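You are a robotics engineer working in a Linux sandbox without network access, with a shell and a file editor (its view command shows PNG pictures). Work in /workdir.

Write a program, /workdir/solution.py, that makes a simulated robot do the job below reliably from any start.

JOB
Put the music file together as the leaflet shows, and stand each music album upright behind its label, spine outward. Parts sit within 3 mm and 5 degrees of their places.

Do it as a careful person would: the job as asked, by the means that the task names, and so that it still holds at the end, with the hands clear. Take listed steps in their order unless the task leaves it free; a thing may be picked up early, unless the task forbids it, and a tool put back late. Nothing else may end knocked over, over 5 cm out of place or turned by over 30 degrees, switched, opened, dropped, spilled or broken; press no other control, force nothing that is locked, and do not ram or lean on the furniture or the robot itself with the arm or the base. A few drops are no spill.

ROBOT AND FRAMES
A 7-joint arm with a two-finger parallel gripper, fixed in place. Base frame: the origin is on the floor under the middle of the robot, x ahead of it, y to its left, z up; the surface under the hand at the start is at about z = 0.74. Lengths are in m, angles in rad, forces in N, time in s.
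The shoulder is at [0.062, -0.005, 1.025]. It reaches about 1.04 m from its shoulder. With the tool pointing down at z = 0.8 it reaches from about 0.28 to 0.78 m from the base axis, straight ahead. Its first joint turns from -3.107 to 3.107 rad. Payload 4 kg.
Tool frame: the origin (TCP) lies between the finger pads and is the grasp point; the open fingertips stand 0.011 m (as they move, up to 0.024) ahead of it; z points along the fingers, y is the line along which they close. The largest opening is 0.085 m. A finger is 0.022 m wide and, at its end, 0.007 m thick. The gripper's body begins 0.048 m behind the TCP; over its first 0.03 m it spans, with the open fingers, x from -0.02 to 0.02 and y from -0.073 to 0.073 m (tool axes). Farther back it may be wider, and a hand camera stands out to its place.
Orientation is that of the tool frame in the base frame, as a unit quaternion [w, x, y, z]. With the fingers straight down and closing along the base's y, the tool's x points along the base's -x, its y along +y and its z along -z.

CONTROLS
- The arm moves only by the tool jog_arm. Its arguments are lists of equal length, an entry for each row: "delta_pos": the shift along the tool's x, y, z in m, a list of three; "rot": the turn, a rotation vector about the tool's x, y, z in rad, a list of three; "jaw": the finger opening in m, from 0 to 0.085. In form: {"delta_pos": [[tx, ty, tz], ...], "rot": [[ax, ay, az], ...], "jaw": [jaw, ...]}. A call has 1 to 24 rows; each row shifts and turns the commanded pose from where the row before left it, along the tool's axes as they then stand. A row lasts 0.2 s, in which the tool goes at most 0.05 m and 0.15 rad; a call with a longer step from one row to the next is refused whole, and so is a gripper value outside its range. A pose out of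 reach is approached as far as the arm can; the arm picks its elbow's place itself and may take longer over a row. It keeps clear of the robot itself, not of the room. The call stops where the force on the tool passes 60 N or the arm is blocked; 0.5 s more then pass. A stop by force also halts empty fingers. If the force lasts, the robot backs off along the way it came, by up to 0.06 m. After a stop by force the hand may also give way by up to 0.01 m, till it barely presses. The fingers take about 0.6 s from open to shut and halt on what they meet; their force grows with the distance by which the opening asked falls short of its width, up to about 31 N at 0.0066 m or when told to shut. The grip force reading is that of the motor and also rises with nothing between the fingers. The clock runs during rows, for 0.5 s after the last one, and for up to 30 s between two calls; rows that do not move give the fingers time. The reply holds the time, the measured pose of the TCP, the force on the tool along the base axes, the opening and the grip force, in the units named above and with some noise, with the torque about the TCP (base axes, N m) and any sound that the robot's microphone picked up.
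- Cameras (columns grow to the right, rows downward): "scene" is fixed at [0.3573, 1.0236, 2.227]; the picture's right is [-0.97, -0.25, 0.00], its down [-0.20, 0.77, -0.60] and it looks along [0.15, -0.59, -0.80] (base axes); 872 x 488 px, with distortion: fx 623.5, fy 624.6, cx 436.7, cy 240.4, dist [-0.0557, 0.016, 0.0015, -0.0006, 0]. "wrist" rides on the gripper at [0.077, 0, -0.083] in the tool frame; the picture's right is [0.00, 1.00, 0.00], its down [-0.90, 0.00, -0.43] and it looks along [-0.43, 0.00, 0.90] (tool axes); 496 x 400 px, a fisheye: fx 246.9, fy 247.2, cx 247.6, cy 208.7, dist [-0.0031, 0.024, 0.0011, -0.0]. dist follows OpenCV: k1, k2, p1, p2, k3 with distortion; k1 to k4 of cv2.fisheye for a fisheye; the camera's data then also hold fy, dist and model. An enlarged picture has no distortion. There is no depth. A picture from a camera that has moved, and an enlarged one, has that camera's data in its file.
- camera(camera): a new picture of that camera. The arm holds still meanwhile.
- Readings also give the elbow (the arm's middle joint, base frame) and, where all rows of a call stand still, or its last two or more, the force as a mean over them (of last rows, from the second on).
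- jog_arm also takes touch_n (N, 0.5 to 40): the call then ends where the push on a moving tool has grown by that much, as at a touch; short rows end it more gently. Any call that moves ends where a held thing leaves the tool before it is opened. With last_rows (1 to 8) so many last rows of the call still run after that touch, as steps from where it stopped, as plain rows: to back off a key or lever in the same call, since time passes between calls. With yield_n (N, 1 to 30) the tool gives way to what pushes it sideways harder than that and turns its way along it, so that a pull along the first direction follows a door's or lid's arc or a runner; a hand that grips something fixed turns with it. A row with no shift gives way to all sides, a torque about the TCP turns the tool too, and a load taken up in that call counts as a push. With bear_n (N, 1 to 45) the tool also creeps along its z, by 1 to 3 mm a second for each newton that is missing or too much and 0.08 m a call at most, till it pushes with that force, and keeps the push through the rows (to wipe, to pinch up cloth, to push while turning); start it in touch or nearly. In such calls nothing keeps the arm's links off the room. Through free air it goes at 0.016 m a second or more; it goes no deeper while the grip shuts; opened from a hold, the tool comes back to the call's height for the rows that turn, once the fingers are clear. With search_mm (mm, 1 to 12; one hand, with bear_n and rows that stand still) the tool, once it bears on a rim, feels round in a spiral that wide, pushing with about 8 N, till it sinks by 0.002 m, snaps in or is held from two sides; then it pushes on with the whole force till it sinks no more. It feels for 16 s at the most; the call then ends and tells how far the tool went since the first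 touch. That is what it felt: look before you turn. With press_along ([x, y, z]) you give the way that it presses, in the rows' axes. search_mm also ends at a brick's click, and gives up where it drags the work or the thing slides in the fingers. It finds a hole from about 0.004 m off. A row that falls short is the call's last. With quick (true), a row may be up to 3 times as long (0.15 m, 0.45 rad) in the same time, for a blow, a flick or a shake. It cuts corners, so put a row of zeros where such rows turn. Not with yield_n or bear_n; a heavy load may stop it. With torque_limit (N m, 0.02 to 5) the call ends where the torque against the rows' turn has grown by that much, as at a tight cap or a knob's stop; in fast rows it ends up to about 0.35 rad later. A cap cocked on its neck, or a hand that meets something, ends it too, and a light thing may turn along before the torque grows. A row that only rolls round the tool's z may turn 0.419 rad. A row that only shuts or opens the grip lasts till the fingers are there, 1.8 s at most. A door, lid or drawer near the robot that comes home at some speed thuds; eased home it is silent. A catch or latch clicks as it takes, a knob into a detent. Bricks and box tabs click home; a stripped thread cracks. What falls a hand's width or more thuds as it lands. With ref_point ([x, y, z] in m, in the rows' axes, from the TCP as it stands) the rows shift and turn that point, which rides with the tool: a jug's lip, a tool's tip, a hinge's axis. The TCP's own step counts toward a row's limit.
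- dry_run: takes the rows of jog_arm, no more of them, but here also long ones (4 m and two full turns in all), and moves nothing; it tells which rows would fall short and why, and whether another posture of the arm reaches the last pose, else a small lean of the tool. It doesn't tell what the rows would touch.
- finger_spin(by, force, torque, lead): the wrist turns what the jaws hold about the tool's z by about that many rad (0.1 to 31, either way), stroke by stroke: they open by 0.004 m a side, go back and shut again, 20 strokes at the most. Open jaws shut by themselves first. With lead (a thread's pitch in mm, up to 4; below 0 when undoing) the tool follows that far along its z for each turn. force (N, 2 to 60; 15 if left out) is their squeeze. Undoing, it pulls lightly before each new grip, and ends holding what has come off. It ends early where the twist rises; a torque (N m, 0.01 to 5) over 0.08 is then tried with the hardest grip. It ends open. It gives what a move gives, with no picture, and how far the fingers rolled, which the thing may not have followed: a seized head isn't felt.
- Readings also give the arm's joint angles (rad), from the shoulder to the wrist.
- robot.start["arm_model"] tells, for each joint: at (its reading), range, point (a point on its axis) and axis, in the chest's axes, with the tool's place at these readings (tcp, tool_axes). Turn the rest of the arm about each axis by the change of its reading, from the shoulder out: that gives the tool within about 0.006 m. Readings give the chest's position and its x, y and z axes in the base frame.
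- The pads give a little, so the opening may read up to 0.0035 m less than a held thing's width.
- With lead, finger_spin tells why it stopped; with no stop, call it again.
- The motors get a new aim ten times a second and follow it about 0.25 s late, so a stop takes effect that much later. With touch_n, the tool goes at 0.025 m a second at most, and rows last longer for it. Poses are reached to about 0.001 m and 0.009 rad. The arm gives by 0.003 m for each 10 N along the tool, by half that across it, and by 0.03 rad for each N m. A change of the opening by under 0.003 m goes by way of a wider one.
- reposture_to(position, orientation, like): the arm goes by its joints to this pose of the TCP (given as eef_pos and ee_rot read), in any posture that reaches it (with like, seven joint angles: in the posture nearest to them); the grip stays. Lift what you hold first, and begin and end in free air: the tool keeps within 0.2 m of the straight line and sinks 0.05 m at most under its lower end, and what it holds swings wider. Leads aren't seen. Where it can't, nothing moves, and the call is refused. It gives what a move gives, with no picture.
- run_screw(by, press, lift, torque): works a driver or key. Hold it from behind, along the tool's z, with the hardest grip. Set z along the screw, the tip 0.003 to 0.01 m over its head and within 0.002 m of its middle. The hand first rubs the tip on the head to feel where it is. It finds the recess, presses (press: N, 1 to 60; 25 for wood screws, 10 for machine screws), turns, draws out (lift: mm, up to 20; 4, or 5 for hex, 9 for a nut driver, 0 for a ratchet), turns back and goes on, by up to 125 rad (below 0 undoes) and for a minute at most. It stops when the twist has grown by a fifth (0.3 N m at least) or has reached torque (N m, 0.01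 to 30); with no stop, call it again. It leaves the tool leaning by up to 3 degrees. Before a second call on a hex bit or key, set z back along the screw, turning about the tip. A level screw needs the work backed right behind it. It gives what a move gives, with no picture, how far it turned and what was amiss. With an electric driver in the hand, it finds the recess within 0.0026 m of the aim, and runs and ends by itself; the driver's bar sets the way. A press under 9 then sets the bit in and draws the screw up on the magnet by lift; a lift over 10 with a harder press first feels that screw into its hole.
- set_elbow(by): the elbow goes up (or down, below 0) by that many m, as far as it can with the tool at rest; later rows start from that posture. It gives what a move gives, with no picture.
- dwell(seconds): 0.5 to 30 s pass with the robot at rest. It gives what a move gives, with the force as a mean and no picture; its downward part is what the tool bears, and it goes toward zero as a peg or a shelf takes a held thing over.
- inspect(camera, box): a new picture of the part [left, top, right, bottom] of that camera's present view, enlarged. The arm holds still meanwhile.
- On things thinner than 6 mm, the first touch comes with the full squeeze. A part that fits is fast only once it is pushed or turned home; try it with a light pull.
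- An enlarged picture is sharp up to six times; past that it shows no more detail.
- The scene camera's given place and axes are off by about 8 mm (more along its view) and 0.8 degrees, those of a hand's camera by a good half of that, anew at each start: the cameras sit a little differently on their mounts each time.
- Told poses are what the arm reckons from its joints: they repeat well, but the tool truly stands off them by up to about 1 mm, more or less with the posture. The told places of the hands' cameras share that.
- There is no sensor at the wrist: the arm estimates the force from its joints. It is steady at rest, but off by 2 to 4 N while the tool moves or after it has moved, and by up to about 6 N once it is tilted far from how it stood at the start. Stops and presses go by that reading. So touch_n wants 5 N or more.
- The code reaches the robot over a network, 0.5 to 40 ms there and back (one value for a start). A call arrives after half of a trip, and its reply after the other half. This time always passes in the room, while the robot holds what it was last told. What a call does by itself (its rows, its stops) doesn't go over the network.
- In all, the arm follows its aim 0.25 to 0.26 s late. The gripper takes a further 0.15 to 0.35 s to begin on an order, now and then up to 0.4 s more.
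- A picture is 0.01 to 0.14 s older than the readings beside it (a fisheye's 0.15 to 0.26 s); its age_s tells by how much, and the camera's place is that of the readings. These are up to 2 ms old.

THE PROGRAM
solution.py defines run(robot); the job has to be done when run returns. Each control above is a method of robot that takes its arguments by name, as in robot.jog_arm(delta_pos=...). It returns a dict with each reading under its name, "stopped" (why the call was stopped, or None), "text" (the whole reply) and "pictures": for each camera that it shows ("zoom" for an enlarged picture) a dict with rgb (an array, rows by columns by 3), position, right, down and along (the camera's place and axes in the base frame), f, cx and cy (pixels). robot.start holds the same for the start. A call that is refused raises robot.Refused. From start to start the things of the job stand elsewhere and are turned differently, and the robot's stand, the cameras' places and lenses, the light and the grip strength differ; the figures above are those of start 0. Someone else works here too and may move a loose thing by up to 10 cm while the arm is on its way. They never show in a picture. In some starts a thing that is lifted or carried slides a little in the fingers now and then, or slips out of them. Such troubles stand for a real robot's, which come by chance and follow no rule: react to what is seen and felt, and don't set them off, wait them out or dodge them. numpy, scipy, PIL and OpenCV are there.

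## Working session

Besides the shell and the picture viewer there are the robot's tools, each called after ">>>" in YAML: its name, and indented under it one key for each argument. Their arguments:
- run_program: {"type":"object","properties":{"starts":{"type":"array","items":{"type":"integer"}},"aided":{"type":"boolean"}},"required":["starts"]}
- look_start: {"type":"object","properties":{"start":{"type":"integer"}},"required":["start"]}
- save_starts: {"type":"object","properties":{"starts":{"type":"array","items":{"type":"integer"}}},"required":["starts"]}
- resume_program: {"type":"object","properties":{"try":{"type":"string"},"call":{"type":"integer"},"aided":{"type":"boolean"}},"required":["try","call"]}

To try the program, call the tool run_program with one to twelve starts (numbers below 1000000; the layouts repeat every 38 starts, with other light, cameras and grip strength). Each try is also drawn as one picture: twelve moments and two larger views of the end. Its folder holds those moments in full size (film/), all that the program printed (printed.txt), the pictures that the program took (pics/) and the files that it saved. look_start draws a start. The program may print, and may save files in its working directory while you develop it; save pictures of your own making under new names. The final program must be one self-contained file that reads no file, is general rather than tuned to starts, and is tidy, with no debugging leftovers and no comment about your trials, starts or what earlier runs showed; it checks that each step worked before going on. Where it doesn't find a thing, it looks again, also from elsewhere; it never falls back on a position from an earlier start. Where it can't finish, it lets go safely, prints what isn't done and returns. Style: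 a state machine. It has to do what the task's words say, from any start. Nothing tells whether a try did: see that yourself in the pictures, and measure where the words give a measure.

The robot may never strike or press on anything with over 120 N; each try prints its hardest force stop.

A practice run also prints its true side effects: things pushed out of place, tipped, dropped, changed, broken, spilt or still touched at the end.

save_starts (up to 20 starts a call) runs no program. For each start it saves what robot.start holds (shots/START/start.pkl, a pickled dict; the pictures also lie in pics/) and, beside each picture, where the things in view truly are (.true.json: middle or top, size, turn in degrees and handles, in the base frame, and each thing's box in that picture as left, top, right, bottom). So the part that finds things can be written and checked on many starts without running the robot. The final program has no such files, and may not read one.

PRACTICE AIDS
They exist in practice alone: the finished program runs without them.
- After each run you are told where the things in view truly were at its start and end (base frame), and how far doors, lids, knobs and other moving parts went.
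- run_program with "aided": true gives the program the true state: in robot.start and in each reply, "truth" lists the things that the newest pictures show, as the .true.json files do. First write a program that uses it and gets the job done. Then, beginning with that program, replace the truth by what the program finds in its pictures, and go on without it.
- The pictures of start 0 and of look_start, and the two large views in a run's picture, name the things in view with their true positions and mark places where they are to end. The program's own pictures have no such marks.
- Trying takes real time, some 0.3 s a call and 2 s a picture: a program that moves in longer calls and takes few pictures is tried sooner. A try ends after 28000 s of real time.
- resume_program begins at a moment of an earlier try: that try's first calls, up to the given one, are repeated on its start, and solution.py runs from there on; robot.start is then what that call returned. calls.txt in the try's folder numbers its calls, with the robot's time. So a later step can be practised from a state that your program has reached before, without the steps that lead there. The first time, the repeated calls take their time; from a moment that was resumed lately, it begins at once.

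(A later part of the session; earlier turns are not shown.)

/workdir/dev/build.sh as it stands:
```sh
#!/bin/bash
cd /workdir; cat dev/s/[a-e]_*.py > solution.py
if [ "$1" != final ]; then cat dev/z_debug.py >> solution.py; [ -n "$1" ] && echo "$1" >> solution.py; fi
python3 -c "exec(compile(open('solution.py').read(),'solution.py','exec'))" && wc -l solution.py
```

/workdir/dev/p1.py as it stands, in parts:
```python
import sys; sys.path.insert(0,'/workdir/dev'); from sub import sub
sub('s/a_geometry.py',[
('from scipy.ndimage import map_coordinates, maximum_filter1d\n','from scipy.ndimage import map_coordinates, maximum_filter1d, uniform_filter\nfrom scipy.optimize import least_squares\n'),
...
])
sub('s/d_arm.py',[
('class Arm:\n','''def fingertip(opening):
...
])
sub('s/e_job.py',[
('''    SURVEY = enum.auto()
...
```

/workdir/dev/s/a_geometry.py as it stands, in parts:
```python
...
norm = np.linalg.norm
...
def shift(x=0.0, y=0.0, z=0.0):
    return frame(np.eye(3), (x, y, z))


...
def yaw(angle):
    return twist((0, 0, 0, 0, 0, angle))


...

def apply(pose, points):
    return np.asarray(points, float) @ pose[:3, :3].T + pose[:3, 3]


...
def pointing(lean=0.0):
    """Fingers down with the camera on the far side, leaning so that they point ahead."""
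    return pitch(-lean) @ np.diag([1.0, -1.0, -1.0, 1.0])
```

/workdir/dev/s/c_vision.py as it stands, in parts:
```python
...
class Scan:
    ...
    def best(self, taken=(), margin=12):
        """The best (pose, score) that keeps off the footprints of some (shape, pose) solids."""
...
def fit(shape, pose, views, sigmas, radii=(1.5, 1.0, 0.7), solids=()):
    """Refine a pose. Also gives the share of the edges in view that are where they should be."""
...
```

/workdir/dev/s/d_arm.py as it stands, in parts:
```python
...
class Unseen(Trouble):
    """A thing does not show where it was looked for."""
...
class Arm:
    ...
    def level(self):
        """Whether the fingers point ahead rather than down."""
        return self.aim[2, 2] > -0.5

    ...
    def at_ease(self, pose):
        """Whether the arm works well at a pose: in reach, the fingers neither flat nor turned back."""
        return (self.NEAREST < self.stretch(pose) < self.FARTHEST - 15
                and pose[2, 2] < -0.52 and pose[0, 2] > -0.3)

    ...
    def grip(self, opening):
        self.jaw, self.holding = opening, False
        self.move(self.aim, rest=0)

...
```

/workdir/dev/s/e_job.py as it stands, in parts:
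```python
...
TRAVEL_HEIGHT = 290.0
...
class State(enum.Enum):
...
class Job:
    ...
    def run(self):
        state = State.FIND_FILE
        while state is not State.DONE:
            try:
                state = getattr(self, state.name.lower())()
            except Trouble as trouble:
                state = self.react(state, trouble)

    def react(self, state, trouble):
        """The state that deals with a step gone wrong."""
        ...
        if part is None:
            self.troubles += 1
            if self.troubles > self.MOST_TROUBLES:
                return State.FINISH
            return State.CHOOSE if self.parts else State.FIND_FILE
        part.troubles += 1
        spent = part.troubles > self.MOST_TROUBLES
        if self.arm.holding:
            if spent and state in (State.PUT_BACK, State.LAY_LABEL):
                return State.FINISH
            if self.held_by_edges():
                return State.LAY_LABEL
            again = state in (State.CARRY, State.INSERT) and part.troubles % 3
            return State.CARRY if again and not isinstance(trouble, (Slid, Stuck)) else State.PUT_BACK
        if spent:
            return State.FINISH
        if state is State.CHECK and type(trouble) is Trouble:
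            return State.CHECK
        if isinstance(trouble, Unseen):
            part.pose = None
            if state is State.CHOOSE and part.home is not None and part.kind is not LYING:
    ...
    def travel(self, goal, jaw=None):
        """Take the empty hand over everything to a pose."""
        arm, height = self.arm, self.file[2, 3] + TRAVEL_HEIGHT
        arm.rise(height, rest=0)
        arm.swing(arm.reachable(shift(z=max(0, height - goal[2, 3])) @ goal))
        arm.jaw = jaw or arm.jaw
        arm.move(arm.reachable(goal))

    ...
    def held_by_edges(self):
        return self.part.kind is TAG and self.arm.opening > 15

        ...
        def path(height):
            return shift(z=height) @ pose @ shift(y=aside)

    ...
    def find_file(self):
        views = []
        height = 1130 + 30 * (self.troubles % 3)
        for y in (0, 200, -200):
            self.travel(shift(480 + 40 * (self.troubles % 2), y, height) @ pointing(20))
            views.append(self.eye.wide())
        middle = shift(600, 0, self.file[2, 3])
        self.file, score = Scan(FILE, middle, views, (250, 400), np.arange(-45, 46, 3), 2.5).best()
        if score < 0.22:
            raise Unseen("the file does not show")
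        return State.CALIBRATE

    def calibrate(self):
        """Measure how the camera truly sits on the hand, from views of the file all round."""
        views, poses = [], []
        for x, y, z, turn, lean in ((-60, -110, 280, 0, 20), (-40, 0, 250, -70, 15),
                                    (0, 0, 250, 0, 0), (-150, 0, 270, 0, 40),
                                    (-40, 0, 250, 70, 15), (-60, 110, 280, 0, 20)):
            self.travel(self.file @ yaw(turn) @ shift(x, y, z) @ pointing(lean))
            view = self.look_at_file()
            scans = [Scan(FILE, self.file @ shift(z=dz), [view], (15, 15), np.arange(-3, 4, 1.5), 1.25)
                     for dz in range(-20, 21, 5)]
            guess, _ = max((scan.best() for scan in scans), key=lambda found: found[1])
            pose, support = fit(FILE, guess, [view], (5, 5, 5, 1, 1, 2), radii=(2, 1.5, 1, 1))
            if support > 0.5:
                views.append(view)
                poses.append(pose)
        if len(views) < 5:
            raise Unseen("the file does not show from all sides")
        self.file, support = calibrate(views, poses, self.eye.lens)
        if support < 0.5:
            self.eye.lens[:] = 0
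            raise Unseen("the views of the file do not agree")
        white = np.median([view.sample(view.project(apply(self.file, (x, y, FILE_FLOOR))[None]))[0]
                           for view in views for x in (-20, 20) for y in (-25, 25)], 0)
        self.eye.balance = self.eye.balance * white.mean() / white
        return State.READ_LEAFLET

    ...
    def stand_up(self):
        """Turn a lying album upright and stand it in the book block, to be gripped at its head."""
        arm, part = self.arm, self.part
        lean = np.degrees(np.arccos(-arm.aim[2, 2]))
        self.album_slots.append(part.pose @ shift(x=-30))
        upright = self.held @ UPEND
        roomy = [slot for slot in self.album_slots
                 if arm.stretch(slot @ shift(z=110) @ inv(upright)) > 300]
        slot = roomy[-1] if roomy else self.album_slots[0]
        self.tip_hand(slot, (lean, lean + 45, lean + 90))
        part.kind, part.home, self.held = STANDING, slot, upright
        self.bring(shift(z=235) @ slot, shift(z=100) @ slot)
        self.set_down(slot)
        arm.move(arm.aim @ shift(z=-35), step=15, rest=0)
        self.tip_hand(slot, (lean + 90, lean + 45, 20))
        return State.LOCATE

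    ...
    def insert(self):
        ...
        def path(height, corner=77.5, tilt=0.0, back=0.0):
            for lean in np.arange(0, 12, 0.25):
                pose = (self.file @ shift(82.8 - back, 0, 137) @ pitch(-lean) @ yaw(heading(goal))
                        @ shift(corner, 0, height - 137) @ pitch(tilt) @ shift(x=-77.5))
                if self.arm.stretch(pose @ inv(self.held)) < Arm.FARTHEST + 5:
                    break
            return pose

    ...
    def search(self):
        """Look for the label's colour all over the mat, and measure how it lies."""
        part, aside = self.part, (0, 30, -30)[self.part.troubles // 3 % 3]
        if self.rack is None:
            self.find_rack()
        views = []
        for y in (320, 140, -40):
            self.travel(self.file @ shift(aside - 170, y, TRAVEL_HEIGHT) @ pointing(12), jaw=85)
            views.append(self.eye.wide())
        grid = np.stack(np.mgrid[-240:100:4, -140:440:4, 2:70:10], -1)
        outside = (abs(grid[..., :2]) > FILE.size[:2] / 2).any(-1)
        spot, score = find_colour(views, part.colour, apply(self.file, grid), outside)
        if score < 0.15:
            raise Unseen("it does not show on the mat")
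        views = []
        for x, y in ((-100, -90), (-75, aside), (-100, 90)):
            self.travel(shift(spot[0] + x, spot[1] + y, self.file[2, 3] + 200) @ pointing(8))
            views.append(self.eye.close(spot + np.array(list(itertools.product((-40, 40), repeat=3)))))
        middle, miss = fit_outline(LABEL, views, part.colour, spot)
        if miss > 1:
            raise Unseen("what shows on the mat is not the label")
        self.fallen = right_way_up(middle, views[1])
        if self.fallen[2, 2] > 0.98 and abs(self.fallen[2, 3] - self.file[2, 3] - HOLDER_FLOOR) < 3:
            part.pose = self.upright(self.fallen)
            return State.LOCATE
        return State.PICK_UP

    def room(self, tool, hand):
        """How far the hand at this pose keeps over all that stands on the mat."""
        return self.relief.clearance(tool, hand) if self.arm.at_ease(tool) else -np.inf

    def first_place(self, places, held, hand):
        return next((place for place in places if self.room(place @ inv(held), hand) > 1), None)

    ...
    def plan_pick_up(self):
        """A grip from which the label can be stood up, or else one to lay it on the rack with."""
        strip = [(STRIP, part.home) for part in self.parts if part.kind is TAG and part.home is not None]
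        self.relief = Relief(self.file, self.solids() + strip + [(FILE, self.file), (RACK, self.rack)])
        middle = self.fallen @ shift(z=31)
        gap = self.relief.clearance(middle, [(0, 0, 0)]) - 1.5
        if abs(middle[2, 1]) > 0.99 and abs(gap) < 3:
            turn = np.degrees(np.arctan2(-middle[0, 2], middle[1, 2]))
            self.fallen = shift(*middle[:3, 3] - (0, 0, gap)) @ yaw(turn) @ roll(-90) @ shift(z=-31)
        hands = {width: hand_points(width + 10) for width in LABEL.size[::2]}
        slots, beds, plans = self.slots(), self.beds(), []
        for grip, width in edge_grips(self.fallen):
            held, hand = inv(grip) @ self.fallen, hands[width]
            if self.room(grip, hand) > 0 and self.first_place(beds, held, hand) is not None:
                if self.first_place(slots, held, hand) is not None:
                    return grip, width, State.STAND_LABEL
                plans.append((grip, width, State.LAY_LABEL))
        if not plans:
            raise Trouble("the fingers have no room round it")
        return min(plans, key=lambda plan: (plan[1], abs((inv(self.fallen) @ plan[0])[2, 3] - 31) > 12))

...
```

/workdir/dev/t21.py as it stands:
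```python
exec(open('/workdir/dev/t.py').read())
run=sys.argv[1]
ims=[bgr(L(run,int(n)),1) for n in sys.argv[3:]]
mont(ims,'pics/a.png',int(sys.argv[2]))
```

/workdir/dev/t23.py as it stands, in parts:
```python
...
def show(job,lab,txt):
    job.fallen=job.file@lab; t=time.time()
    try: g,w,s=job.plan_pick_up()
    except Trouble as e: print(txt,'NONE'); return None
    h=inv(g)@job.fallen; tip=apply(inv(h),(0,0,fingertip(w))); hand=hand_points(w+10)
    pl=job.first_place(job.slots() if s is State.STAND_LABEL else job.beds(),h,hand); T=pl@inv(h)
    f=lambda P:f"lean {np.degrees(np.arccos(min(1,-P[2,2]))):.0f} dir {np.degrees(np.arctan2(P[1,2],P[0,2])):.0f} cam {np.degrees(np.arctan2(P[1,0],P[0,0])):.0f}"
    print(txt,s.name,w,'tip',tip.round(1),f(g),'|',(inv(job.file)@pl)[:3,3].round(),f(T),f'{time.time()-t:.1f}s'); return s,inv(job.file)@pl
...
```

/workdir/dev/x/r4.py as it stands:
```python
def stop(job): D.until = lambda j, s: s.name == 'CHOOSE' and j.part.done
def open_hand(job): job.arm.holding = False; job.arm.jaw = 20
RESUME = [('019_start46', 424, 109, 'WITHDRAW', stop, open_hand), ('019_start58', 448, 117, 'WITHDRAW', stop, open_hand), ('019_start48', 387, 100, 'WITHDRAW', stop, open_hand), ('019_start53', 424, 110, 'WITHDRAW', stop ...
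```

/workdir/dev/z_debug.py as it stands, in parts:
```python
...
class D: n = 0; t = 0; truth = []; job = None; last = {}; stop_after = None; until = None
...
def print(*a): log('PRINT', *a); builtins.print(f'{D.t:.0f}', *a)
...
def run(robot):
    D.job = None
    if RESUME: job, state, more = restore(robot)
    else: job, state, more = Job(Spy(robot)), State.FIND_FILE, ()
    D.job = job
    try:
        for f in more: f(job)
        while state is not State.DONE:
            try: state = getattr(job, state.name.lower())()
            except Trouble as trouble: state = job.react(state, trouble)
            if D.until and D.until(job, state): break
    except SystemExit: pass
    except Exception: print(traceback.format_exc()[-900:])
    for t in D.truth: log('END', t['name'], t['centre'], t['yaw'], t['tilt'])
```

View /workdir/pics/a.png

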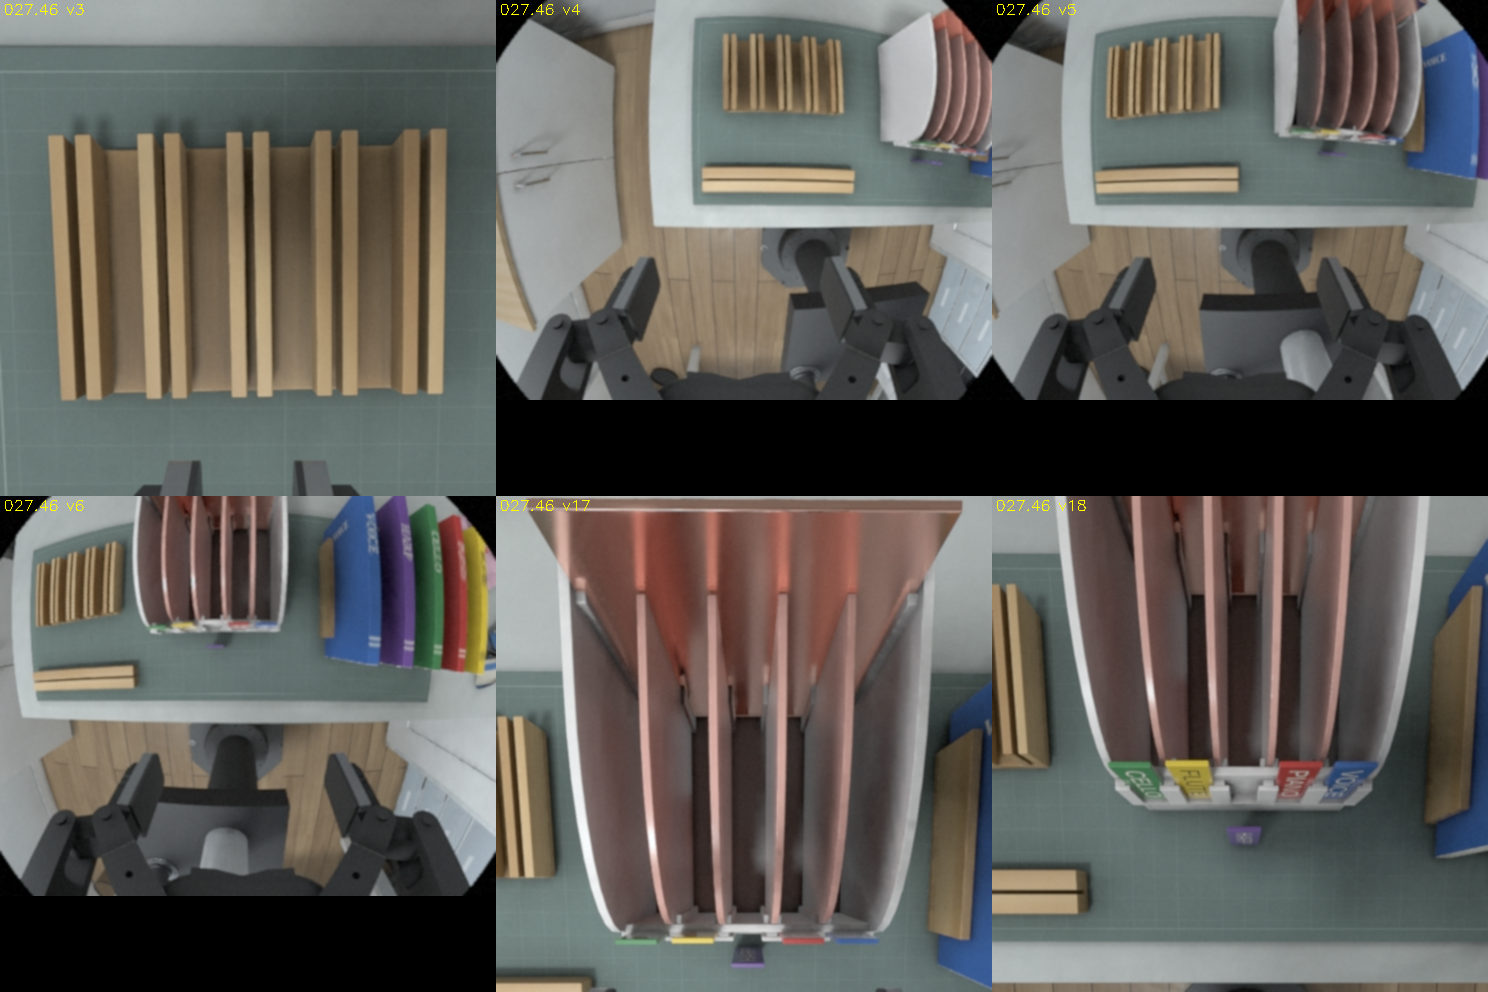

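```bash
cd /workdir; grep -E "verify|check \(" -A1 runs/027_start46/log.txt | grep -E "verify|REACT" | cut -c1-150; for k in "panel" "divider" "label" "album"; do echo $k; grep -h "verify.* $k " runs/019_*/log.txt | grep True | sed -E 's/.*scan ([0-9.]+) fit \[([0-9., ]+)\].*/\1/' | sort -n | awk '{a[NR]=$1} END{print NR, a[1],a[2],a[3],a[int(NR/2)],a[NR]}'; done; grep -h -B1 -A1 "does not show in its place" runs/019_*/log.txt | cut -c1-150 | head
```

```text
  611    REACT v18 scan 0.05 fit [0.31] -> SEARCH
  692    verify purple label v47 scan 0.04 fit [0.55] [-0.3 -5.  32.4  0.   0.  -0.1] False err [ 4.1 31.4 31.9] tyaw -90.0 tilt 0
  692    REACT v47 scan None fit None -> WITHDRAW
  745    REACT v63 scan 0.05 fit [0.42] -> SEARCH
panel
11 0.4 0.4 0.41 0.42 0.44
divider
44 0.42 0.43 0.44 0.51 0.6
label
51 0.13 0.14 0.16 0.18 0.23
album
61 0.54 0.55 0.56 0.61 0.76
```

```bash
cd /workdir; python3 - <<'E'
import sys; sys.path.insert(0,'/workdir/dev'); from sub import sub
sub('s/e_job.py',[
('''        guess, _ = max((scan.best() for scan in scans), key=lambda found: found[1])
        pose, support = fit(shape, guess, views, (2, 2, 2''','''        guess, score = max((scan.best() for scan in scans), key=lambda found: found[1])
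        pose, support = fit(shape, guess, views, (2, 2, 2'''),
('''        if support < 0.5:
            raise Unseen("it does not show in its place")''','''        if support < 0.5 or score < 0.1:
            raise Unseen("it does not show in its place")'''),
('''        views = []
        for y in (320, 140, -40):
            self.travel(self.file @ shift(aside - 170, y, TRAVEL_HEIGHT) @ pointing(12), jaw=85)
''','''        looking_ahead = pointing(8) @ yaw(180)
        views = []
        for y in (330, 170, 10):
            self.travel(self.file @ shift(aside - 170, y, TRAVEL_HEIGHT) @ looking_ahead, jaw=85)
'''),
('''        for x, y in ((-100, -90), (-75, aside), (-100, 90)):
            self.travel(shift(spot[0] + x, spot[1] + y, self.file[2, 3] + 200) @ pointing(8))
''','''        for x, y in ((-45, 90), (-10, aside), (-45, -90)):
            self.travel(shift(spot[0] + x, spot[1] + y, self.file[2, 3] + 200) @ looking_ahead)
'''),
('if score < 0.15:\n            raise Unseen("it does not show on the mat")','if score < 0.1:\n            raise Unseen("it does not show on the mat")'),
])
E
dev/build.sh "$(cat dev/x/r4.py)"
```

```text
1738 solution.py
```

>>> resume_program:
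  try: "019_start46"
  call: 424
  aided: true

```text
start 46: the program ran to its end; ended at 628 s after 32 calls; force stops 0; side effects: none; picture: runs/028_start46/film.png
truly, at the start (base frame, m): mirror panel middle [0.585, 0.338, 0.833], turned 0.0 degrees; file divider middle [0.585, 0.299, 0.815], turned -90.0 degrees; file divider middle [0.585, 0.259, 0.815], turned -90.0 degrees; file divider middle [0.585, 0.219, 0.815], turned -90.0 degrees; file divider middle [0.585, 0.179, 0.815], turned -90.0 degrees; file label middle [0.42, 0.212, 0.784], turned -90.0 degrees; music album middle [0.555, -0.265, 0.827], turned -90.0 degrees; file label middle [0.42, 0.356, 0.784], turned -90.0 degrees; music album middle [0.555, -0.357, 0.827], turned -90.0 degrees; file label middle [0.42, 0.164, 0.784], turned -90.0 degrees; music album middle [0.555, -0.219, 0.827], turned -90.0 degrees; file label middle [0.42, 0.308, 0.784], turned -90.0 degrees; music album middle [0.555, -0.311, 0.827], turned -90.0 degrees; file label middle [0.42, 0.26, 0.784], turned -90.0 degrees; music album middle [0.555, -0.173, 0.827], turned -90.0 degrees; label strip middle [0.42, 0.26, 0.757], turned 0.0 degrees
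truly, at the end (base frame, m): mirror panel middle [0.657, 0.001, 0.839], turned 90.0 degrees; file divider middle [0.574, 0.016, 0.821], turned -90.0 degrees; file divider middle [0.575, -0.048, 0.821], turned -90.0 degrees; file divider middle [0.575, -0.016, 0.821], turned -90.0 degrees; file divider middle [0.574, 0.048, 0.821], turned -90.0 degrees; file label middle [0.489, 0.064, 0.826], turned -90.0 degrees; music album middle [0.555, -0.265, 0.827], turned -90.0 degrees; file label middle [0.489, 0.032, 0.826], turned -90.0 degrees; music album middle [0.555, -0.357, 0.827], turned -90.0 degrees; file label middle [0.463, 0.0, 0.778], turned -90.0 degrees; music album middle [0.555, -0.219, 0.827], turned -90.0 degrees; file label middle [0.489, -0.032, 0.826], turned -90.0 degrees; music album middle [0.555, -0.311, 0.827], turned -90.0 degrees; file label middle [0.489, -0.064, 0.826], turned -90.0 degrees; music album middle [0.555, -0.173, 0.827], turned -90.0 degrees; music file middle [0.574, 0.0, 0.818], turned -90.0 degrees
567 locate (purple label): it is not where it was
628 pick_up (purple label): the fingers have no room round it
628 n.py", line 1594, in withdraw
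    arm.grip(max(arm.opening, part.kind.release))
    ~~~~~~~~^^^^^^^^^^^^^^^^^^^^^^^^^^^^^^^^^^^^^
  File "solution.py", line 813, in grip
    self.move(self.aim, rest=0)
    ~~~~~~~~~^^^^^^^^^^^^^^^^^^
  File "solution.py", line 796, in move
    reply = self.robot.jog_arm(delta_pos=(rows[:, :3] / 1000).tolist(),
                               rot=np.radians(rows[:, 3:]).tolist(),
                               jaw=[self.jaw / 1000] * len(rows),
                               **({"touch_n": touch} if touch else {}))
  File "solution.py", line 1654, in f
    try: o = getattr(s.r, n)(**k)
             ~~~~~~~~~~~~~~~^^^^^
           ~~~~~~~~~~~~^^
Refused: 0.0851 is not a number from 0 to 0.085
```

>>> resume_program:
  try: "019_start58"
  call: 448
  aided: true

```text
start 58: the program ran to its end; ended at 776 s after 87 calls; force stops 0; side effects: none; picture: runs/029_start58/film.png
truly, at the start (base frame, m): mirror panel middle [0.685, 0.288, 0.833], turned 0.0 degrees; file divider middle [0.685, 0.248, 0.815], turned -90.0 degrees; file divider middle [0.685, 0.208, 0.815], turned -90.0 degrees; file divider middle [0.685, 0.168, 0.815], turned -90.0 degrees; file divider middle [0.685, 0.128, 0.815], turned -90.0 degrees; file label middle [0.52, 0.162, 0.784], turned -90.0 degrees; music album middle [0.655, -0.315, 0.827], turned -90.0 degrees; file label middle [0.52, 0.306, 0.784], turned -90.0 degrees; music album middle [0.655, -0.407, 0.827], turned -90.0 degrees; file label middle [0.52, 0.114, 0.784], turned -90.0 degrees; music album middle [0.655, -0.269, 0.827], turned -90.0 degrees; file label middle [0.52, 0.258, 0.784], turned -90.0 degrees; music album middle [0.655, -0.361, 0.827], turned -90.0 degrees; file label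 middle [0.52, 0.21, 0.784], turned -90.0 degrees; music album middle [0.655, -0.223, 0.827], turned -90.0 degrees; label strip middle [0.52, 0.21, 0.757], turned 0.0 degrees
truly, at the end (base frame, m): mirror panel middle [0.757, -0.05, 0.839], turned -90.0 degrees; file divider middle [0.675, -0.066, 0.821], turned -90.0 degrees; file divider middle [0.675, -0.099, 0.821], turned -90.0 degrees; file divider middle [0.674, -0.035, 0.821], turned -90.0 degrees; file divider middle [0.675, -0.002, 0.821], turned -90.0 degrees; file label middle [0.589, 0.014, 0.826], turned -90.0 degrees; music album middle [0.655, -0.315, 0.827], turned -90.0 degrees; file label middle [0.589, -0.018, 0.826], turned -90.0 degrees; music album middle [0.655, -0.407, 0.827], turned -90.0 degrees; file label middle [0.589, -0.05, 0.826], turned -90.0 degrees; music album middle [0.655, -0.269, 0.827], turned -90.0 degrees; file label middle [0.589, -0.083, 0.826], turned -90.0 degrees; music album middle [0.655, -0.361, 0.827], turned -90.0 degrees; file label middle [0.589, -0.114, 0.826], turned -90.0 degrees; music album middle [0.655, -0.223, 0.827], turned -90.0 degrees; music project board middle [0.635, -0.05, 0.743], turned -90.0 degrees
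595 locate (purple label): it is not where it was
```

>>> resume_program:
  try: "019_start53"
  call: 424
  aided: true

```text
start 53: the program ran to its end; ended at 723 s after 87 calls; force stops 0; side effects: none; picture: runs/030_start53/film.png
truly, at the start (base frame, m): mirror panel middle [0.585, 0.388, 0.833], turned 0.0 degrees; file divider middle [0.585, 0.348, 0.815], turned -90.0 degrees; file divider middle [0.585, 0.308, 0.815], turned -90.0 degrees; file divider middle [0.585, 0.268, 0.815], turned -90.0 degrees; file divider middle [0.585, 0.228, 0.815], turned -90.0 degrees; file label middle [0.42, 0.262, 0.784], turned -90.0 degrees; music album middle [0.555, -0.215, 0.827], turned -90.0 degrees; file label middle [0.42, 0.406, 0.784], turned -90.0 degrees; music album middle [0.555, -0.307, 0.827], turned -90.0 degrees; file label middle [0.42, 0.214, 0.784], turned -90.0 degrees; music album middle [0.555, -0.169, 0.827], turned -90.0 degrees; file label middle [0.42, 0.358, 0.784], turned -90.0 degrees; music album middle [0.555, -0.261, 0.827], turned -90.0 degrees; file label middle [0.42, 0.31, 0.784], turned -90.0 degrees; music album middle [0.555, -0.123, 0.827], turned -90.0 degrees; label strip middle [0.42, 0.31, 0.757], turned 0.0 degrees
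truly, at the end (base frame, m): mirror panel middle [0.657, 0.051, 0.839], turned 90.0 degrees; file divider middle [0.575, 0.067, 0.821], turned -90.0 degrees; file divider middle [0.576, 0.003, 0.821], turned -90.0 degrees; file divider middle [0.575, 0.099, 0.821], turned -90.0 degrees; file divider middle [0.575, 0.035, 0.821], turned -90.0 degrees; file label middle [0.42, 0.262, 0.784], turned -91.0 degrees; music album middle [0.555, -0.215, 0.827], turned -90.0 degrees; file label middle [0.489, 0.082, 0.826], turned -90.0 degrees; music album middle [0.555, -0.307, 0.827], turned -90.0 degrees; file label middle [0.42, 0.214, 0.784], turned -91.0 degrees; music album middle [0.555, -0.169, 0.827], turned -90.0 degrees; file label middle [0.489, 0.018, 0.826], turned -90.0 degrees; music album middle [0.555, -0.261, 0.827], turned -90.0 degrees; file label middle [0.489, -0.014, 0.826], turned -90.0 degrees; music album middle [0.555, -0.123, 0.827], turned -90.0 degrees; music project board middle [0.535, 0.05, 0.743], turned -90.0 degrees
576 locate (blue label): it is not where it was
```

```bash
cd /workdir; for r in 028_start46 029_start58 030_start53; do echo $r; grep -E "spot|outline|fallen|plan|picked|place|feel|lower|verify|PRINT|POSTURE|REFUSED" runs/$r/log.txt | cut -c1-180 | sed -E 's/ +/ /g'; done; python3 dev/t21.py 028_start46 3 4 5 6 7 8 9
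```

```text
028_start46
 567 PRINT locate (purple label): it is not where it was
 597 spot v6 [465. -4.3 788.6] 0.43
 628 outline v9 [463. -0.2 778.9] 0.23
 628 fallen top [-0.0, -0.01, 1.0] tilt 0 x [-0.01, -1.0, -0.01] err [-0. -0.2 0.9] tyaw -90.0 tilt 0
 628 PRINT pick_up (purple label): the fingers have no room round it
 628 REFUSED jog_arm 0.0851 is not a number from 0 to 0.085
 628 PRINT n.py", line 1594, in withdraw
029_start58
 595 PRINT locate (purple label): it is not where it was
 639 spot v6 [561.3 -38. 758.4] 0.74
 683 outline v9 [569.1 -37.9 776.1] 0.26
 683 fallen top [0.4, -0.0, 0.92] tilt 23 x [-0.01, -1.0, 0.0] err [-0.9 0.1 0.1] tyaw -90.0 tilt 24
 683 plan STAND_LABEL 24.0 tip [ 0. 2.6 28.6] z [0.41, -0.0, -0.91] x [0.91, -0.01, 0.41]
 704 picked 23.9 [-0.2 0.6 -0.1 2.1 -0.1 -0. 0.2]
 713 place [-154.4 355.9 6.5] [ 1. 0.6 0. 2.1 1.8 0.6 -2.6]
 723 feel 27 2.1 2.2 2.2 1.8 1.6 2.2 1.9 2.0
 727 lower 0.4 F [-1.3 -0.8 2.5]
 766 feel 83 0.8 0.9 0.8 1.1 1.0 1.0 1.0
 776 verify purple label v18 scan 0.4 fit [0.95] [-0.4 0.1 0.2 0. 0.2 -0.1] True err [-0.6 -0.5 -0.5] tyaw -90.0 tilt 0
030_start53
 576 PRINT locate (blue label): it is not where it was
 604 spot v6 [470.1 58.5 767.2] 0.98
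 631 outline v9 [468.8 63.4 774.2] 0.23
 631 fallen top [0.44, 0.0, 0.9] tilt 26 x [0.02, -1.0, -0.0] err [-0.2 0.4 -0.8] tyaw -90.0 tilt 27
 631 plan STAND_LABEL 24.0 tip [ 0. 4.6 27.2] z [0.41, 0.01, -0.91] x [0.91, 0.01, 0.41]
 651 picked 23.9 [ 0.4 0.5 0.3 2.4 0.3 -0.2 -0.5]
 660 place [-152.8 356.2 6.6] [ 1.4 0.7 0.1 2. 1.4 0.8 -2.5]
 670 feel 27 0.6 0.2 1.6 0.9 0.7 0.7 -0.0 -0.5
 674 lower 0.5 F [-0.1 -5.4 3.3]
 713 feel 83 0.7 1.0 -0.6 0.2 0.3 0.8 0.3
 723 verify blue label v18 scan 0.4 fit [0.9] [ 0.2 0.3 0.4 -0. -0. -0.4] True err [ 0.2 0.8 -1.3] tyaw -90.0 tilt 0
```

View /workdir/pics/a.png

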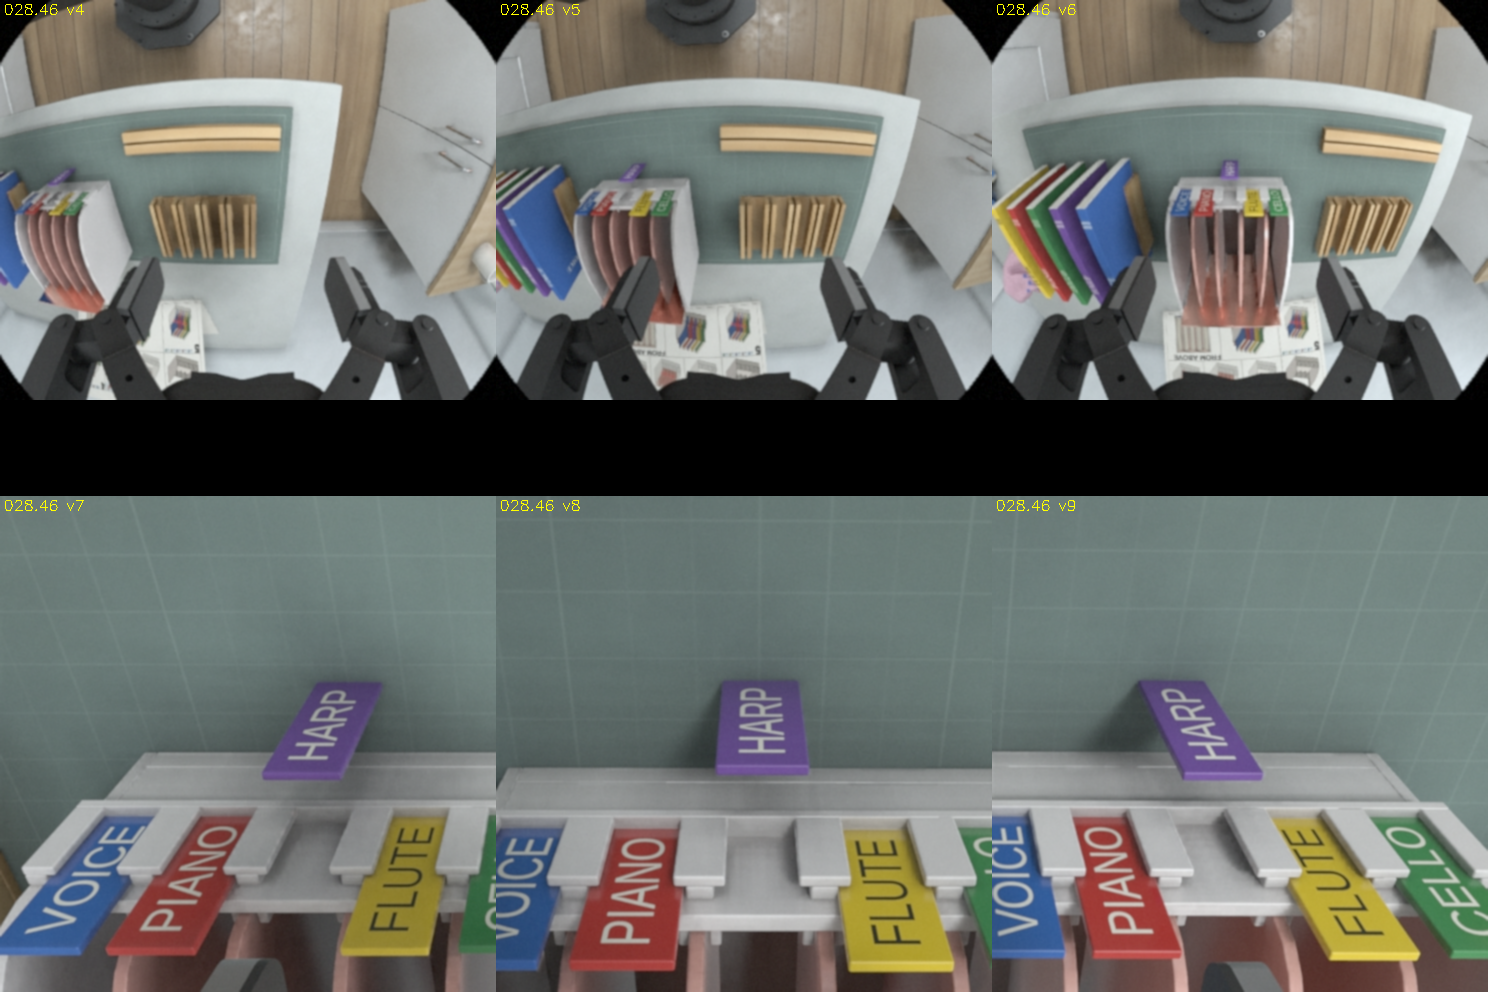

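```bash
cd /workdir; python3 - <<'E'
import sys; sys.path.insert(0,'/workdir/dev'); from sub import sub
sub('s/d_arm.py',[('self.jaw, self.holding = opening, False','self.jaw, self.holding = min(opening, 85.0), False')])
sub('s/e_job.py',[
('''            except Trouble as trouble:
                state = self.react''','''            except (Trouble, self.arm.robot.Refused) as trouble:
                state = self.react'''),
('''            if spent and state in (State.PUT_BACK, State.LAY_LABEL):
                return State.FINISH
            if self.held_by_edges():
                return State.LAY_LABEL
''','''            if spent and state in (State.PUT_BACK, State.LAY_LABEL):
                return State.FINISH
            if self.held_by_edges():
                return State.STAND_LABEL if state is State.LAY_LABEL else State.LAY_LABEL
'''),
('''            if self.room(grip, hand) > 0 and self.first_place(beds, held, hand) is not None:
                if self.first_place(slots, held, hand) is not None:
                    return grip, width, State.STAND_LABEL
                plans.append((grip, width, State.LAY_LABEL))
''','''            if self.room(grip, hand) > 0:
                if self.first_place(slots, held, hand) is not None:
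                    return grip, width, State.STAND_LABEL
                if self.first_place(beds, held, hand) is not None:
                    plans.append((grip, width, State.LAY_LABEL))
'''),
])
E
cat >> dev/t23.py <<'E'
    for x in (-104,-111,-130): show(job,shift(x,0,0)@yaw(-90),f'up{x}')
E
python3 dev/t23.py | grep -E "^up|FILE|lean19|lean22"
cat > dev/x/r5.py <<'E'
def stop(job): D.until = lambda j, s: s.name == 'CHOOSE' and j.part.done
def open_hand(job): job.arm.holding = False; job.arm.jaw = 20
RESUME = [('019_start46', 424, 109, 'SEARCH', stop, open_hand, lambda j: setattr(j.part, 'pose', None))]
E
dev/build.sh "$(cat dev/x/r5.py)"
```

```text
FILE [572.96  -0.33 746.56   0.  ] [np.True_, np.True_, False, np.True_, np.True_]
lean19 LAY_LABEL 24.0 tip [-0.   4.1  6.6] lean 24 dir 0 cam 0 | [ 20. 259.  32.] lean 47 dir 0 cam -180 0.1s
lean22 STAND_LABEL 24.0 tip [-0.   0.7 23.3] lean 24 dir 0 cam 0 | [-154.  356.    6.] lean 46 dir 0 cam 0 0.1s
upside LAY_LABEL 24.0 tip [-0.   4.4 48.1] lean 12 dir 0 cam -180 | [-42. 259.  32.] lean 43 dir 0 cam 0 0.1s
up-104 STAND_LABEL 24.0 tip [ 0.   0.7 40.6] lean 12 dir 0 cam 0 | [-154.  356.    6.] lean 12 dir -180 cam -180 0.0s
up-111 STAND_LABEL 24.0 tip [-0.   1.2 38.1] lean 12 dir 0 cam 0 | [-154.  356.    6.] lean 12 dir -180 cam -180 0.0s
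up-130 STAND_LABEL 24.0 tip [ 0.  0. 38.] lean 0 dir 0 cam -180 | [-154.  356.    6.] lean 0 dir 0 cam 0 0.0s
FILE [ 522.96 -100.33  746.56    0.  ] [np.True_, np.True_, False, np.True_, np.True_]
lean19 NONE
lean22 LAY_LABEL 24.0 tip [-0.   2.  14.1] lean 12 dir 0 cam -180 | [ 20. 299.  32.] lean 56 dir 0 cam 0 0.1s
upside LAY_LABEL 24.0 tip [ 0.   4.4 48.1] lean 12 dir 0 cam -180 | [-42. 259.  32.] lean 43 dir 0 cam 0 0.1s
up-104 STAND_LABEL 24.0 tip [-0.   0.7 40.6] lean 12 dir 0 cam 0 | [-154.  356.    6.] lean 12 dir -180 cam -180 0.0s
up-111 STAND_LABEL 24.0 tip [-0.   1.2 38.1] lean 12 dir 0 cam 0 | [-154.  356.    6.] lean 12 dir -180 cam -180 0.0s
up-130 STAND_LABEL 24.0 tip [ 0.  0. 38.] lean 0 dir 0 cam -180 | [-154.  356.    6.] lean 0 dir 0 cam 0 0.0s
FILE [672.96  99.67 746.56   0.  ] [np.True_, np.True_, False, np.True_, np.True_]
lean19 STAND_LABEL 24.0 tip [-0.   0.8 23.4] lean 35 dir 0 cam 0 | [-154.  356.    6.] lean 54 dir 0 cam 0 0.1s
lean22 STAND_LABEL 24.0 tip [-0.   0.7 23.3] lean 24 dir 0 cam 0 | [-154.  356.    6.] lean 46 dir 0 cam 0 0.1s
upside LAY_LABEL 24.0 tip [-0.   4.4 48.1] lean 12 dir 0 cam -180 | [-42. 259.  32.] lean 43 dir 0 cam 0 0.1s
up-104 STAND_LABEL 24.0 tip [ 0.   4.2 39.8] lean 45 dir 0 cam 0 | [-154.  356.    6.] lean 45 dir 0 cam 0 0.0s
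up-111 STAND_LABEL 24.0 tip [ 0.   1.2 38.1] lean 12 dir 0 cam 0 | [-154.  356.    6.] lean 12 dir -180 cam -180 0.0s
up-130 STAND_LABEL 24.0 tip [ 0. -0. 38.] lean 0 dir 0 cam -180 | [-154.  356.    6.] lean 0 dir 0 cam 0 0.0s
1739 solution.py
```

>>> resume_program:
  try: "019_start46"
  call: 424
  aided: true

```text
start 46: the program ran to its end; ended at 813 s after 111 calls; force stops 0; side effects: file label purple is still touched; picture: runs/031_start46/film.png
truly, at the start (base frame, m): mirror panel middle [0.585, 0.338, 0.833], turned 0.0 degrees; file divider middle [0.585, 0.299, 0.815], turned -90.0 degrees; file divider middle [0.585, 0.259, 0.815], turned -90.0 degrees; file divider middle [0.585, 0.219, 0.815], turned -90.0 degrees; file divider middle [0.585, 0.179, 0.815], turned -90.0 degrees; file label middle [0.42, 0.212, 0.784], turned -90.0 degrees; music album middle [0.555, -0.265, 0.827], turned -90.0 degrees; file label middle [0.42, 0.356, 0.784], turned -90.0 degrees; music album middle [0.555, -0.357, 0.827], turned -90.0 degrees; file label middle [0.42, 0.164, 0.784], turned -90.0 degrees; music album middle [0.555, -0.219, 0.827], turned -90.0 degrees; file label middle [0.42, 0.308, 0.784], turned -90.0 degrees; music album middle [0.555, -0.311, 0.827], turned -90.0 degrees; file label middle [0.42, 0.26, 0.784], turned -90.0 degrees; music album middle [0.555, -0.173, 0.827], turned -90.0 degrees; label strip middle [0.42, 0.26, 0.757], turned 0.0 degrees
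truly, at the end (base frame, m): mirror panel middle [0.657, 0.001, 0.839], turned 90.0 degrees; file divider middle [0.574, 0.016, 0.821], turned -90.0 degrees; file divider middle [0.575, -0.048, 0.821], turned -90.0 degrees; file divider middle [0.575, -0.016, 0.821], turned -90.0 degrees; file divider middle [0.574, 0.048, 0.821], turned -90.0 degrees; file label middle [0.489, 0.064, 0.826], turned -90.0 degrees; music album middle [0.555, -0.265, 0.827], turned -90.0 degrees; file label middle [0.489, 0.032, 0.826], turned -90.0 degrees; music album middle [0.555, -0.357, 0.827], turned -90.0 degrees; file label middle [0.426, 0.026, 1.015], turned 91.0 degrees; music album middle [0.555, -0.219, 0.827], turned -90.0 degrees; file label middle [0.489, -0.032, 0.826], turned -90.0 degrees; music album middle [0.555, -0.311, 0.827], turned -90.0 degrees; file label middle [0.489, -0.064, 0.826], turned -90.0 degrees; music album middle [0.555, -0.173, 0.827], turned -90.0 degrees; music file middle [0.574, 0.0, 0.818], turned -90.0 degrees
727 carry (purple label): the part left the fingers
735 locate (purple label): it is not where it was
solution.py:764: RuntimeWarning: invalid value encountered in arccos
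  bearing, lean = np.arctan2(y, x), np.arccos(-goal[2, 2])
813 m.reachable(shift(z=max(0, height - goal[2, 3])) @ goal))
    ~~~~~~~~~^^^^^^^^^^^^^^^^^^^^^^^^^^^^^^^^^^^^^^^^^^^^^^^^^^^^^^^^^^^^
  File "solution.py", line 777, in swing
    like=self.posture(goal).tolist())
         ~~~~~~~~~~~~^^^^^^
  File "solution.py", line 769, in posture
    return least_squares(misses, start, bounds=(low, high), max_nfev=30).x
           ~~~~~~~~~~~~~^^^^^^^^^^^^^^^^^^^^^^^^^^^^^^^^^^^^^^^^^^^^^^^^
    return func(*args, **kwargs)
    raise ValueError("Initial guess is outside of provided bounds")
ValueError: Initial guess is outside of provided bounds
```

```bash
cd /workdir; grep -v END runs/031_start46/log.txt | cut -c1-180 | sed -E 's/ +/ /g' | head -60
```

```text
 560 SOUND heard: thud
 560 SEARCH purple label [-0. 0.4 0. 1.9 -0. 0.9 1.6] 
 570 rack v2 scan 0.86 fit [1.0] [ 11.3 257.9 0. 0.7]
 592 spot v5 [465. -0.3 788.6] 0.45
 622 outline v8 [462.8 -0.2 779. ] 0.24
 622 fallen top [-0.0, -0.0, 1.0] tilt 0 x [-0.01, -1.0, -0.0] err [-0.2 -0.2 1. ] tyaw -90.0 tilt 0
 622 PICK_UP purple label [-0.3 0.2 0. 2. -0.1 0.8 -2.8] 
 622 plan STAND_LABEL 24.0 tip [-0. 1.2 38.1] z [0.21, 0.0, -0.98] x [0.98, -0.01, 0.21]
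 642 picked 23.9 [-0. 0.5 0. 2.2 -0. 0.2 0. ]
 642 STAND_LABEL purple label [-0. 0.5 0. 2.2 -0. 0.2 0. ] 
 654 place [-151.5 356. 6.5] [ 0.7 0.7 -0. 1.3 -0.1 1.2 2.6]
 661 hold v8 scan None fit None grip [ 0.3 -3.7 59.9] err [-0.6 -0.3 -1.9] tyaw 96.0 tilt 0
 664 hold v8 scan None fit None grip [ 0.3 -3.7 59.9] err [-0.6 -1.3 -1.9] tyaw 96.0 tilt 0
 668 hold v8 scan None fit None grip [ 0.3 -3.7 59.9] err [-1.6 -1.3 -4.9] tyaw 96.0 tilt 0
 672 hold v8 scan None fit None grip [ 0.3 -3.7 59.9] err [-2.6 -1.3 -4.9] tyaw 96.0 tilt 0
 674 hold v8 scan None fit None grip [ 0.3 -3.7 59.9] err [-1.6 -1.3 -4.9] tyaw 96.0 tilt 0
 678 feel 27 1.0 0.7 0.6 0.2 0.5 5.2 BEAR@12 6.2 BEAR@12 4.8 10.2 BEAR@9 10.7 BEAR@9 10.4 BEAR@9 10.4 BEAR@9
 686 hold v8 scan None fit None grip [ 0.3 -3.7 59.9] err [-0. -0.5 -1.9] tyaw 96.0 tilt 0
 689 hold v8 scan None fit None grip [ 0.3 -3.7 59.9] err [-0. -1.5 -1.9] tyaw 96.0 tilt 0
 692 hold v8 scan None fit None grip [ 0.3 -3.7 59.9] err [-1. -1.5 -1.9] tyaw 96.0 tilt 0
 697 hold v8 scan None fit None grip [ 0.3 -3.7 59.9] err [-1. -0.5 -3.9] tyaw 95.0 tilt 0
 700 feel 27 1.7 2.0 1.8 2.3 2.6 3.4 7.0 BEAR@9 7.2 BEAR@9 5.9 BEAR@9 5.3 8.8 BEAR@6 -0.7
 704 STOP jog_arm stopped in row 10: the force on the tool changed by as much as was asked F [-0.4, 1.0, 0.3]
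 704 lower 0.6 F [-0.4 1. 0.3]
 704 WITHDRAW purple label [ 0.7 0.8 -0.1 1.4 -0.1 1.1 2.6] 
 707 LOCATE purple label [ 0.7 0.8 -0.1 1.3 -0.1 1.2 2.6] 
 715 measure v9 scan 0.78 fit [1.0] [419.1 355.3 753.1 94.6] err [ 0.1 -0.7 0.1] tyaw 96.0 tilt 0
 716 measure v10 scan 0.52 fit [1.0] [419.1 355.8 753.1 94.3] err [ 0.1 -0.2 0.1] tyaw 96.0 tilt 0
 716 GRASP purple label [ 0.8 0.7 -0. 1.6 0. 0.9 0.9] 
 722 sag v11 [0.07, 0.67]
 722 hold v11 scan None fit [0.67] grip [ 0. 0. 58.4] err [ 0.1 -0.2 -0.3] tyaw 94.0 tilt 0
 722 CARRY purple label [ 0.8 0.7 -0. 1.6 0. 0.9 0.9] 
 727 SOUND heard: thud
 727 PRINT carry (purple label): the part left the fingers
 727 REACT v11 scan None fit None -> WITHDRAW
 727 WITHDRAW purple label [ 0. 0.4 0. 1.9 -0. 0.9 1.6] 
 730 LOCATE purple label [ 0. 0.3 0. 1.8 -0. 1.1 1.6] 
 735 PRINT locate (purple label): it is not where it was
 735 REACT v12 scan 0.07 fit [0.91] -> SEARCH
 735 SEARCH purple label [ 0.6 0.5 -0.1 1.6 0. 1. 1. ] 
 751 spot v15 [405. 23.7 748.6] 0.78
 760 POSTURE [0.51, -0.03, 0.42, 1.93, 0.03, 1.1, 3.03] [0.042, -0.007, -0.031, 1.909, 0.007, 1.103, 3.065]
 782 outline v18 [426.3 25.4 749.9] 0.16
 782 fallen top [-1.0, -0.01, 0.01] tilt 90 x [-0.01, 1.0, -0.01] err [-0.7 -0.6 1.9] tyaw 91.0 tilt 90
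 782 PICK_UP purple label [-0.3 0. -0.1 2.2 -0. 0.8 -2.9] 
 782 plan LAY_LABEL 24.0 tip [ 0. 1. 38.] z [0.0, 0.0, -1.0] x [-1.0, -0.01, 0.0]
 811 picked 23.9 [-0.2 0.6 -0.3 2.1 0.4 0.5 2.7]
 811 LAY_LABEL purple label [-0.2 0.6 -0.3 2.1 0.4 0.5 2.7] 
 813 PRINT m.reachable(shift(z=max(0, height - goal[2, 3])) @ goal))
 ~~~~~~~~~^^^^^^^^^^^^^^^^^^^^^^^^^^^^^^^^^^^^^^^^^^^^^^^^^^^^^^^^^^^^
 File "solution.py", line 777, in swing
 like=self.posture(goal).tolist())
 ~~~~~~~~~~~~^^^^^^
 File "solution.py", line 769, in posture
 return least_squares(misses, start, bounds=(low, high), max_nfev=30).x
 ~~~~~~~~~~~~~^^^^^^^^^^^^^^^^^^^^^^^^^^^^^^^^^^^^^^^^^^^^^^^^
 return func(*args, **kwargs)
 raise ValueError("Initial guess is outside of provided bounds")
```

```bash
cd /workdir; python3 - <<'E'
import sys; sys.path.insert(0,'/workdir/dev'); from sub import sub
sub('s/a_geometry.py',[('def apply(pose, points):','''def leaning(tool):
    """How far the fingers are from pointing straight down."""
    return np.degrees(np.arctan2(norm(tool[:2, 2]), -tool[2, 2]))


def apply(pose, points):''')])
sub('s/d_arm.py',[('np.arccos(-goal[2, 2])','np.radians(leaning(goal))'),
('return self.aim[2, 2] > -0.5','return leaning(self.aim) > 60'),
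('pose[2, 2] < -0.52 and','leaning(pose) < 58.5 and')])
sub('s/e_job.py',[('np.degrees(np.arccos(-arm.aim[2, 2]))','leaning(arm.aim)'),
('except (Trouble, self.arm.robot.Refused) as trouble:','except (Trouble, self.arm.robot.Refused, ValueError) as trouble:')])
sub('z_debug.py',[('except Trouble as trouble: state = job.react(state, trouble)','''except (Trouble, robot.Refused, ValueError) as trouble:
                if not isinstance(trouble, Trouble): print('BUG', traceback.format_exc()[-400:])
                state = job.react(state, trouble)''')])
E
grep -n arccos dev/s/*; dev/build.sh
```

```text
1743 solution.py
```

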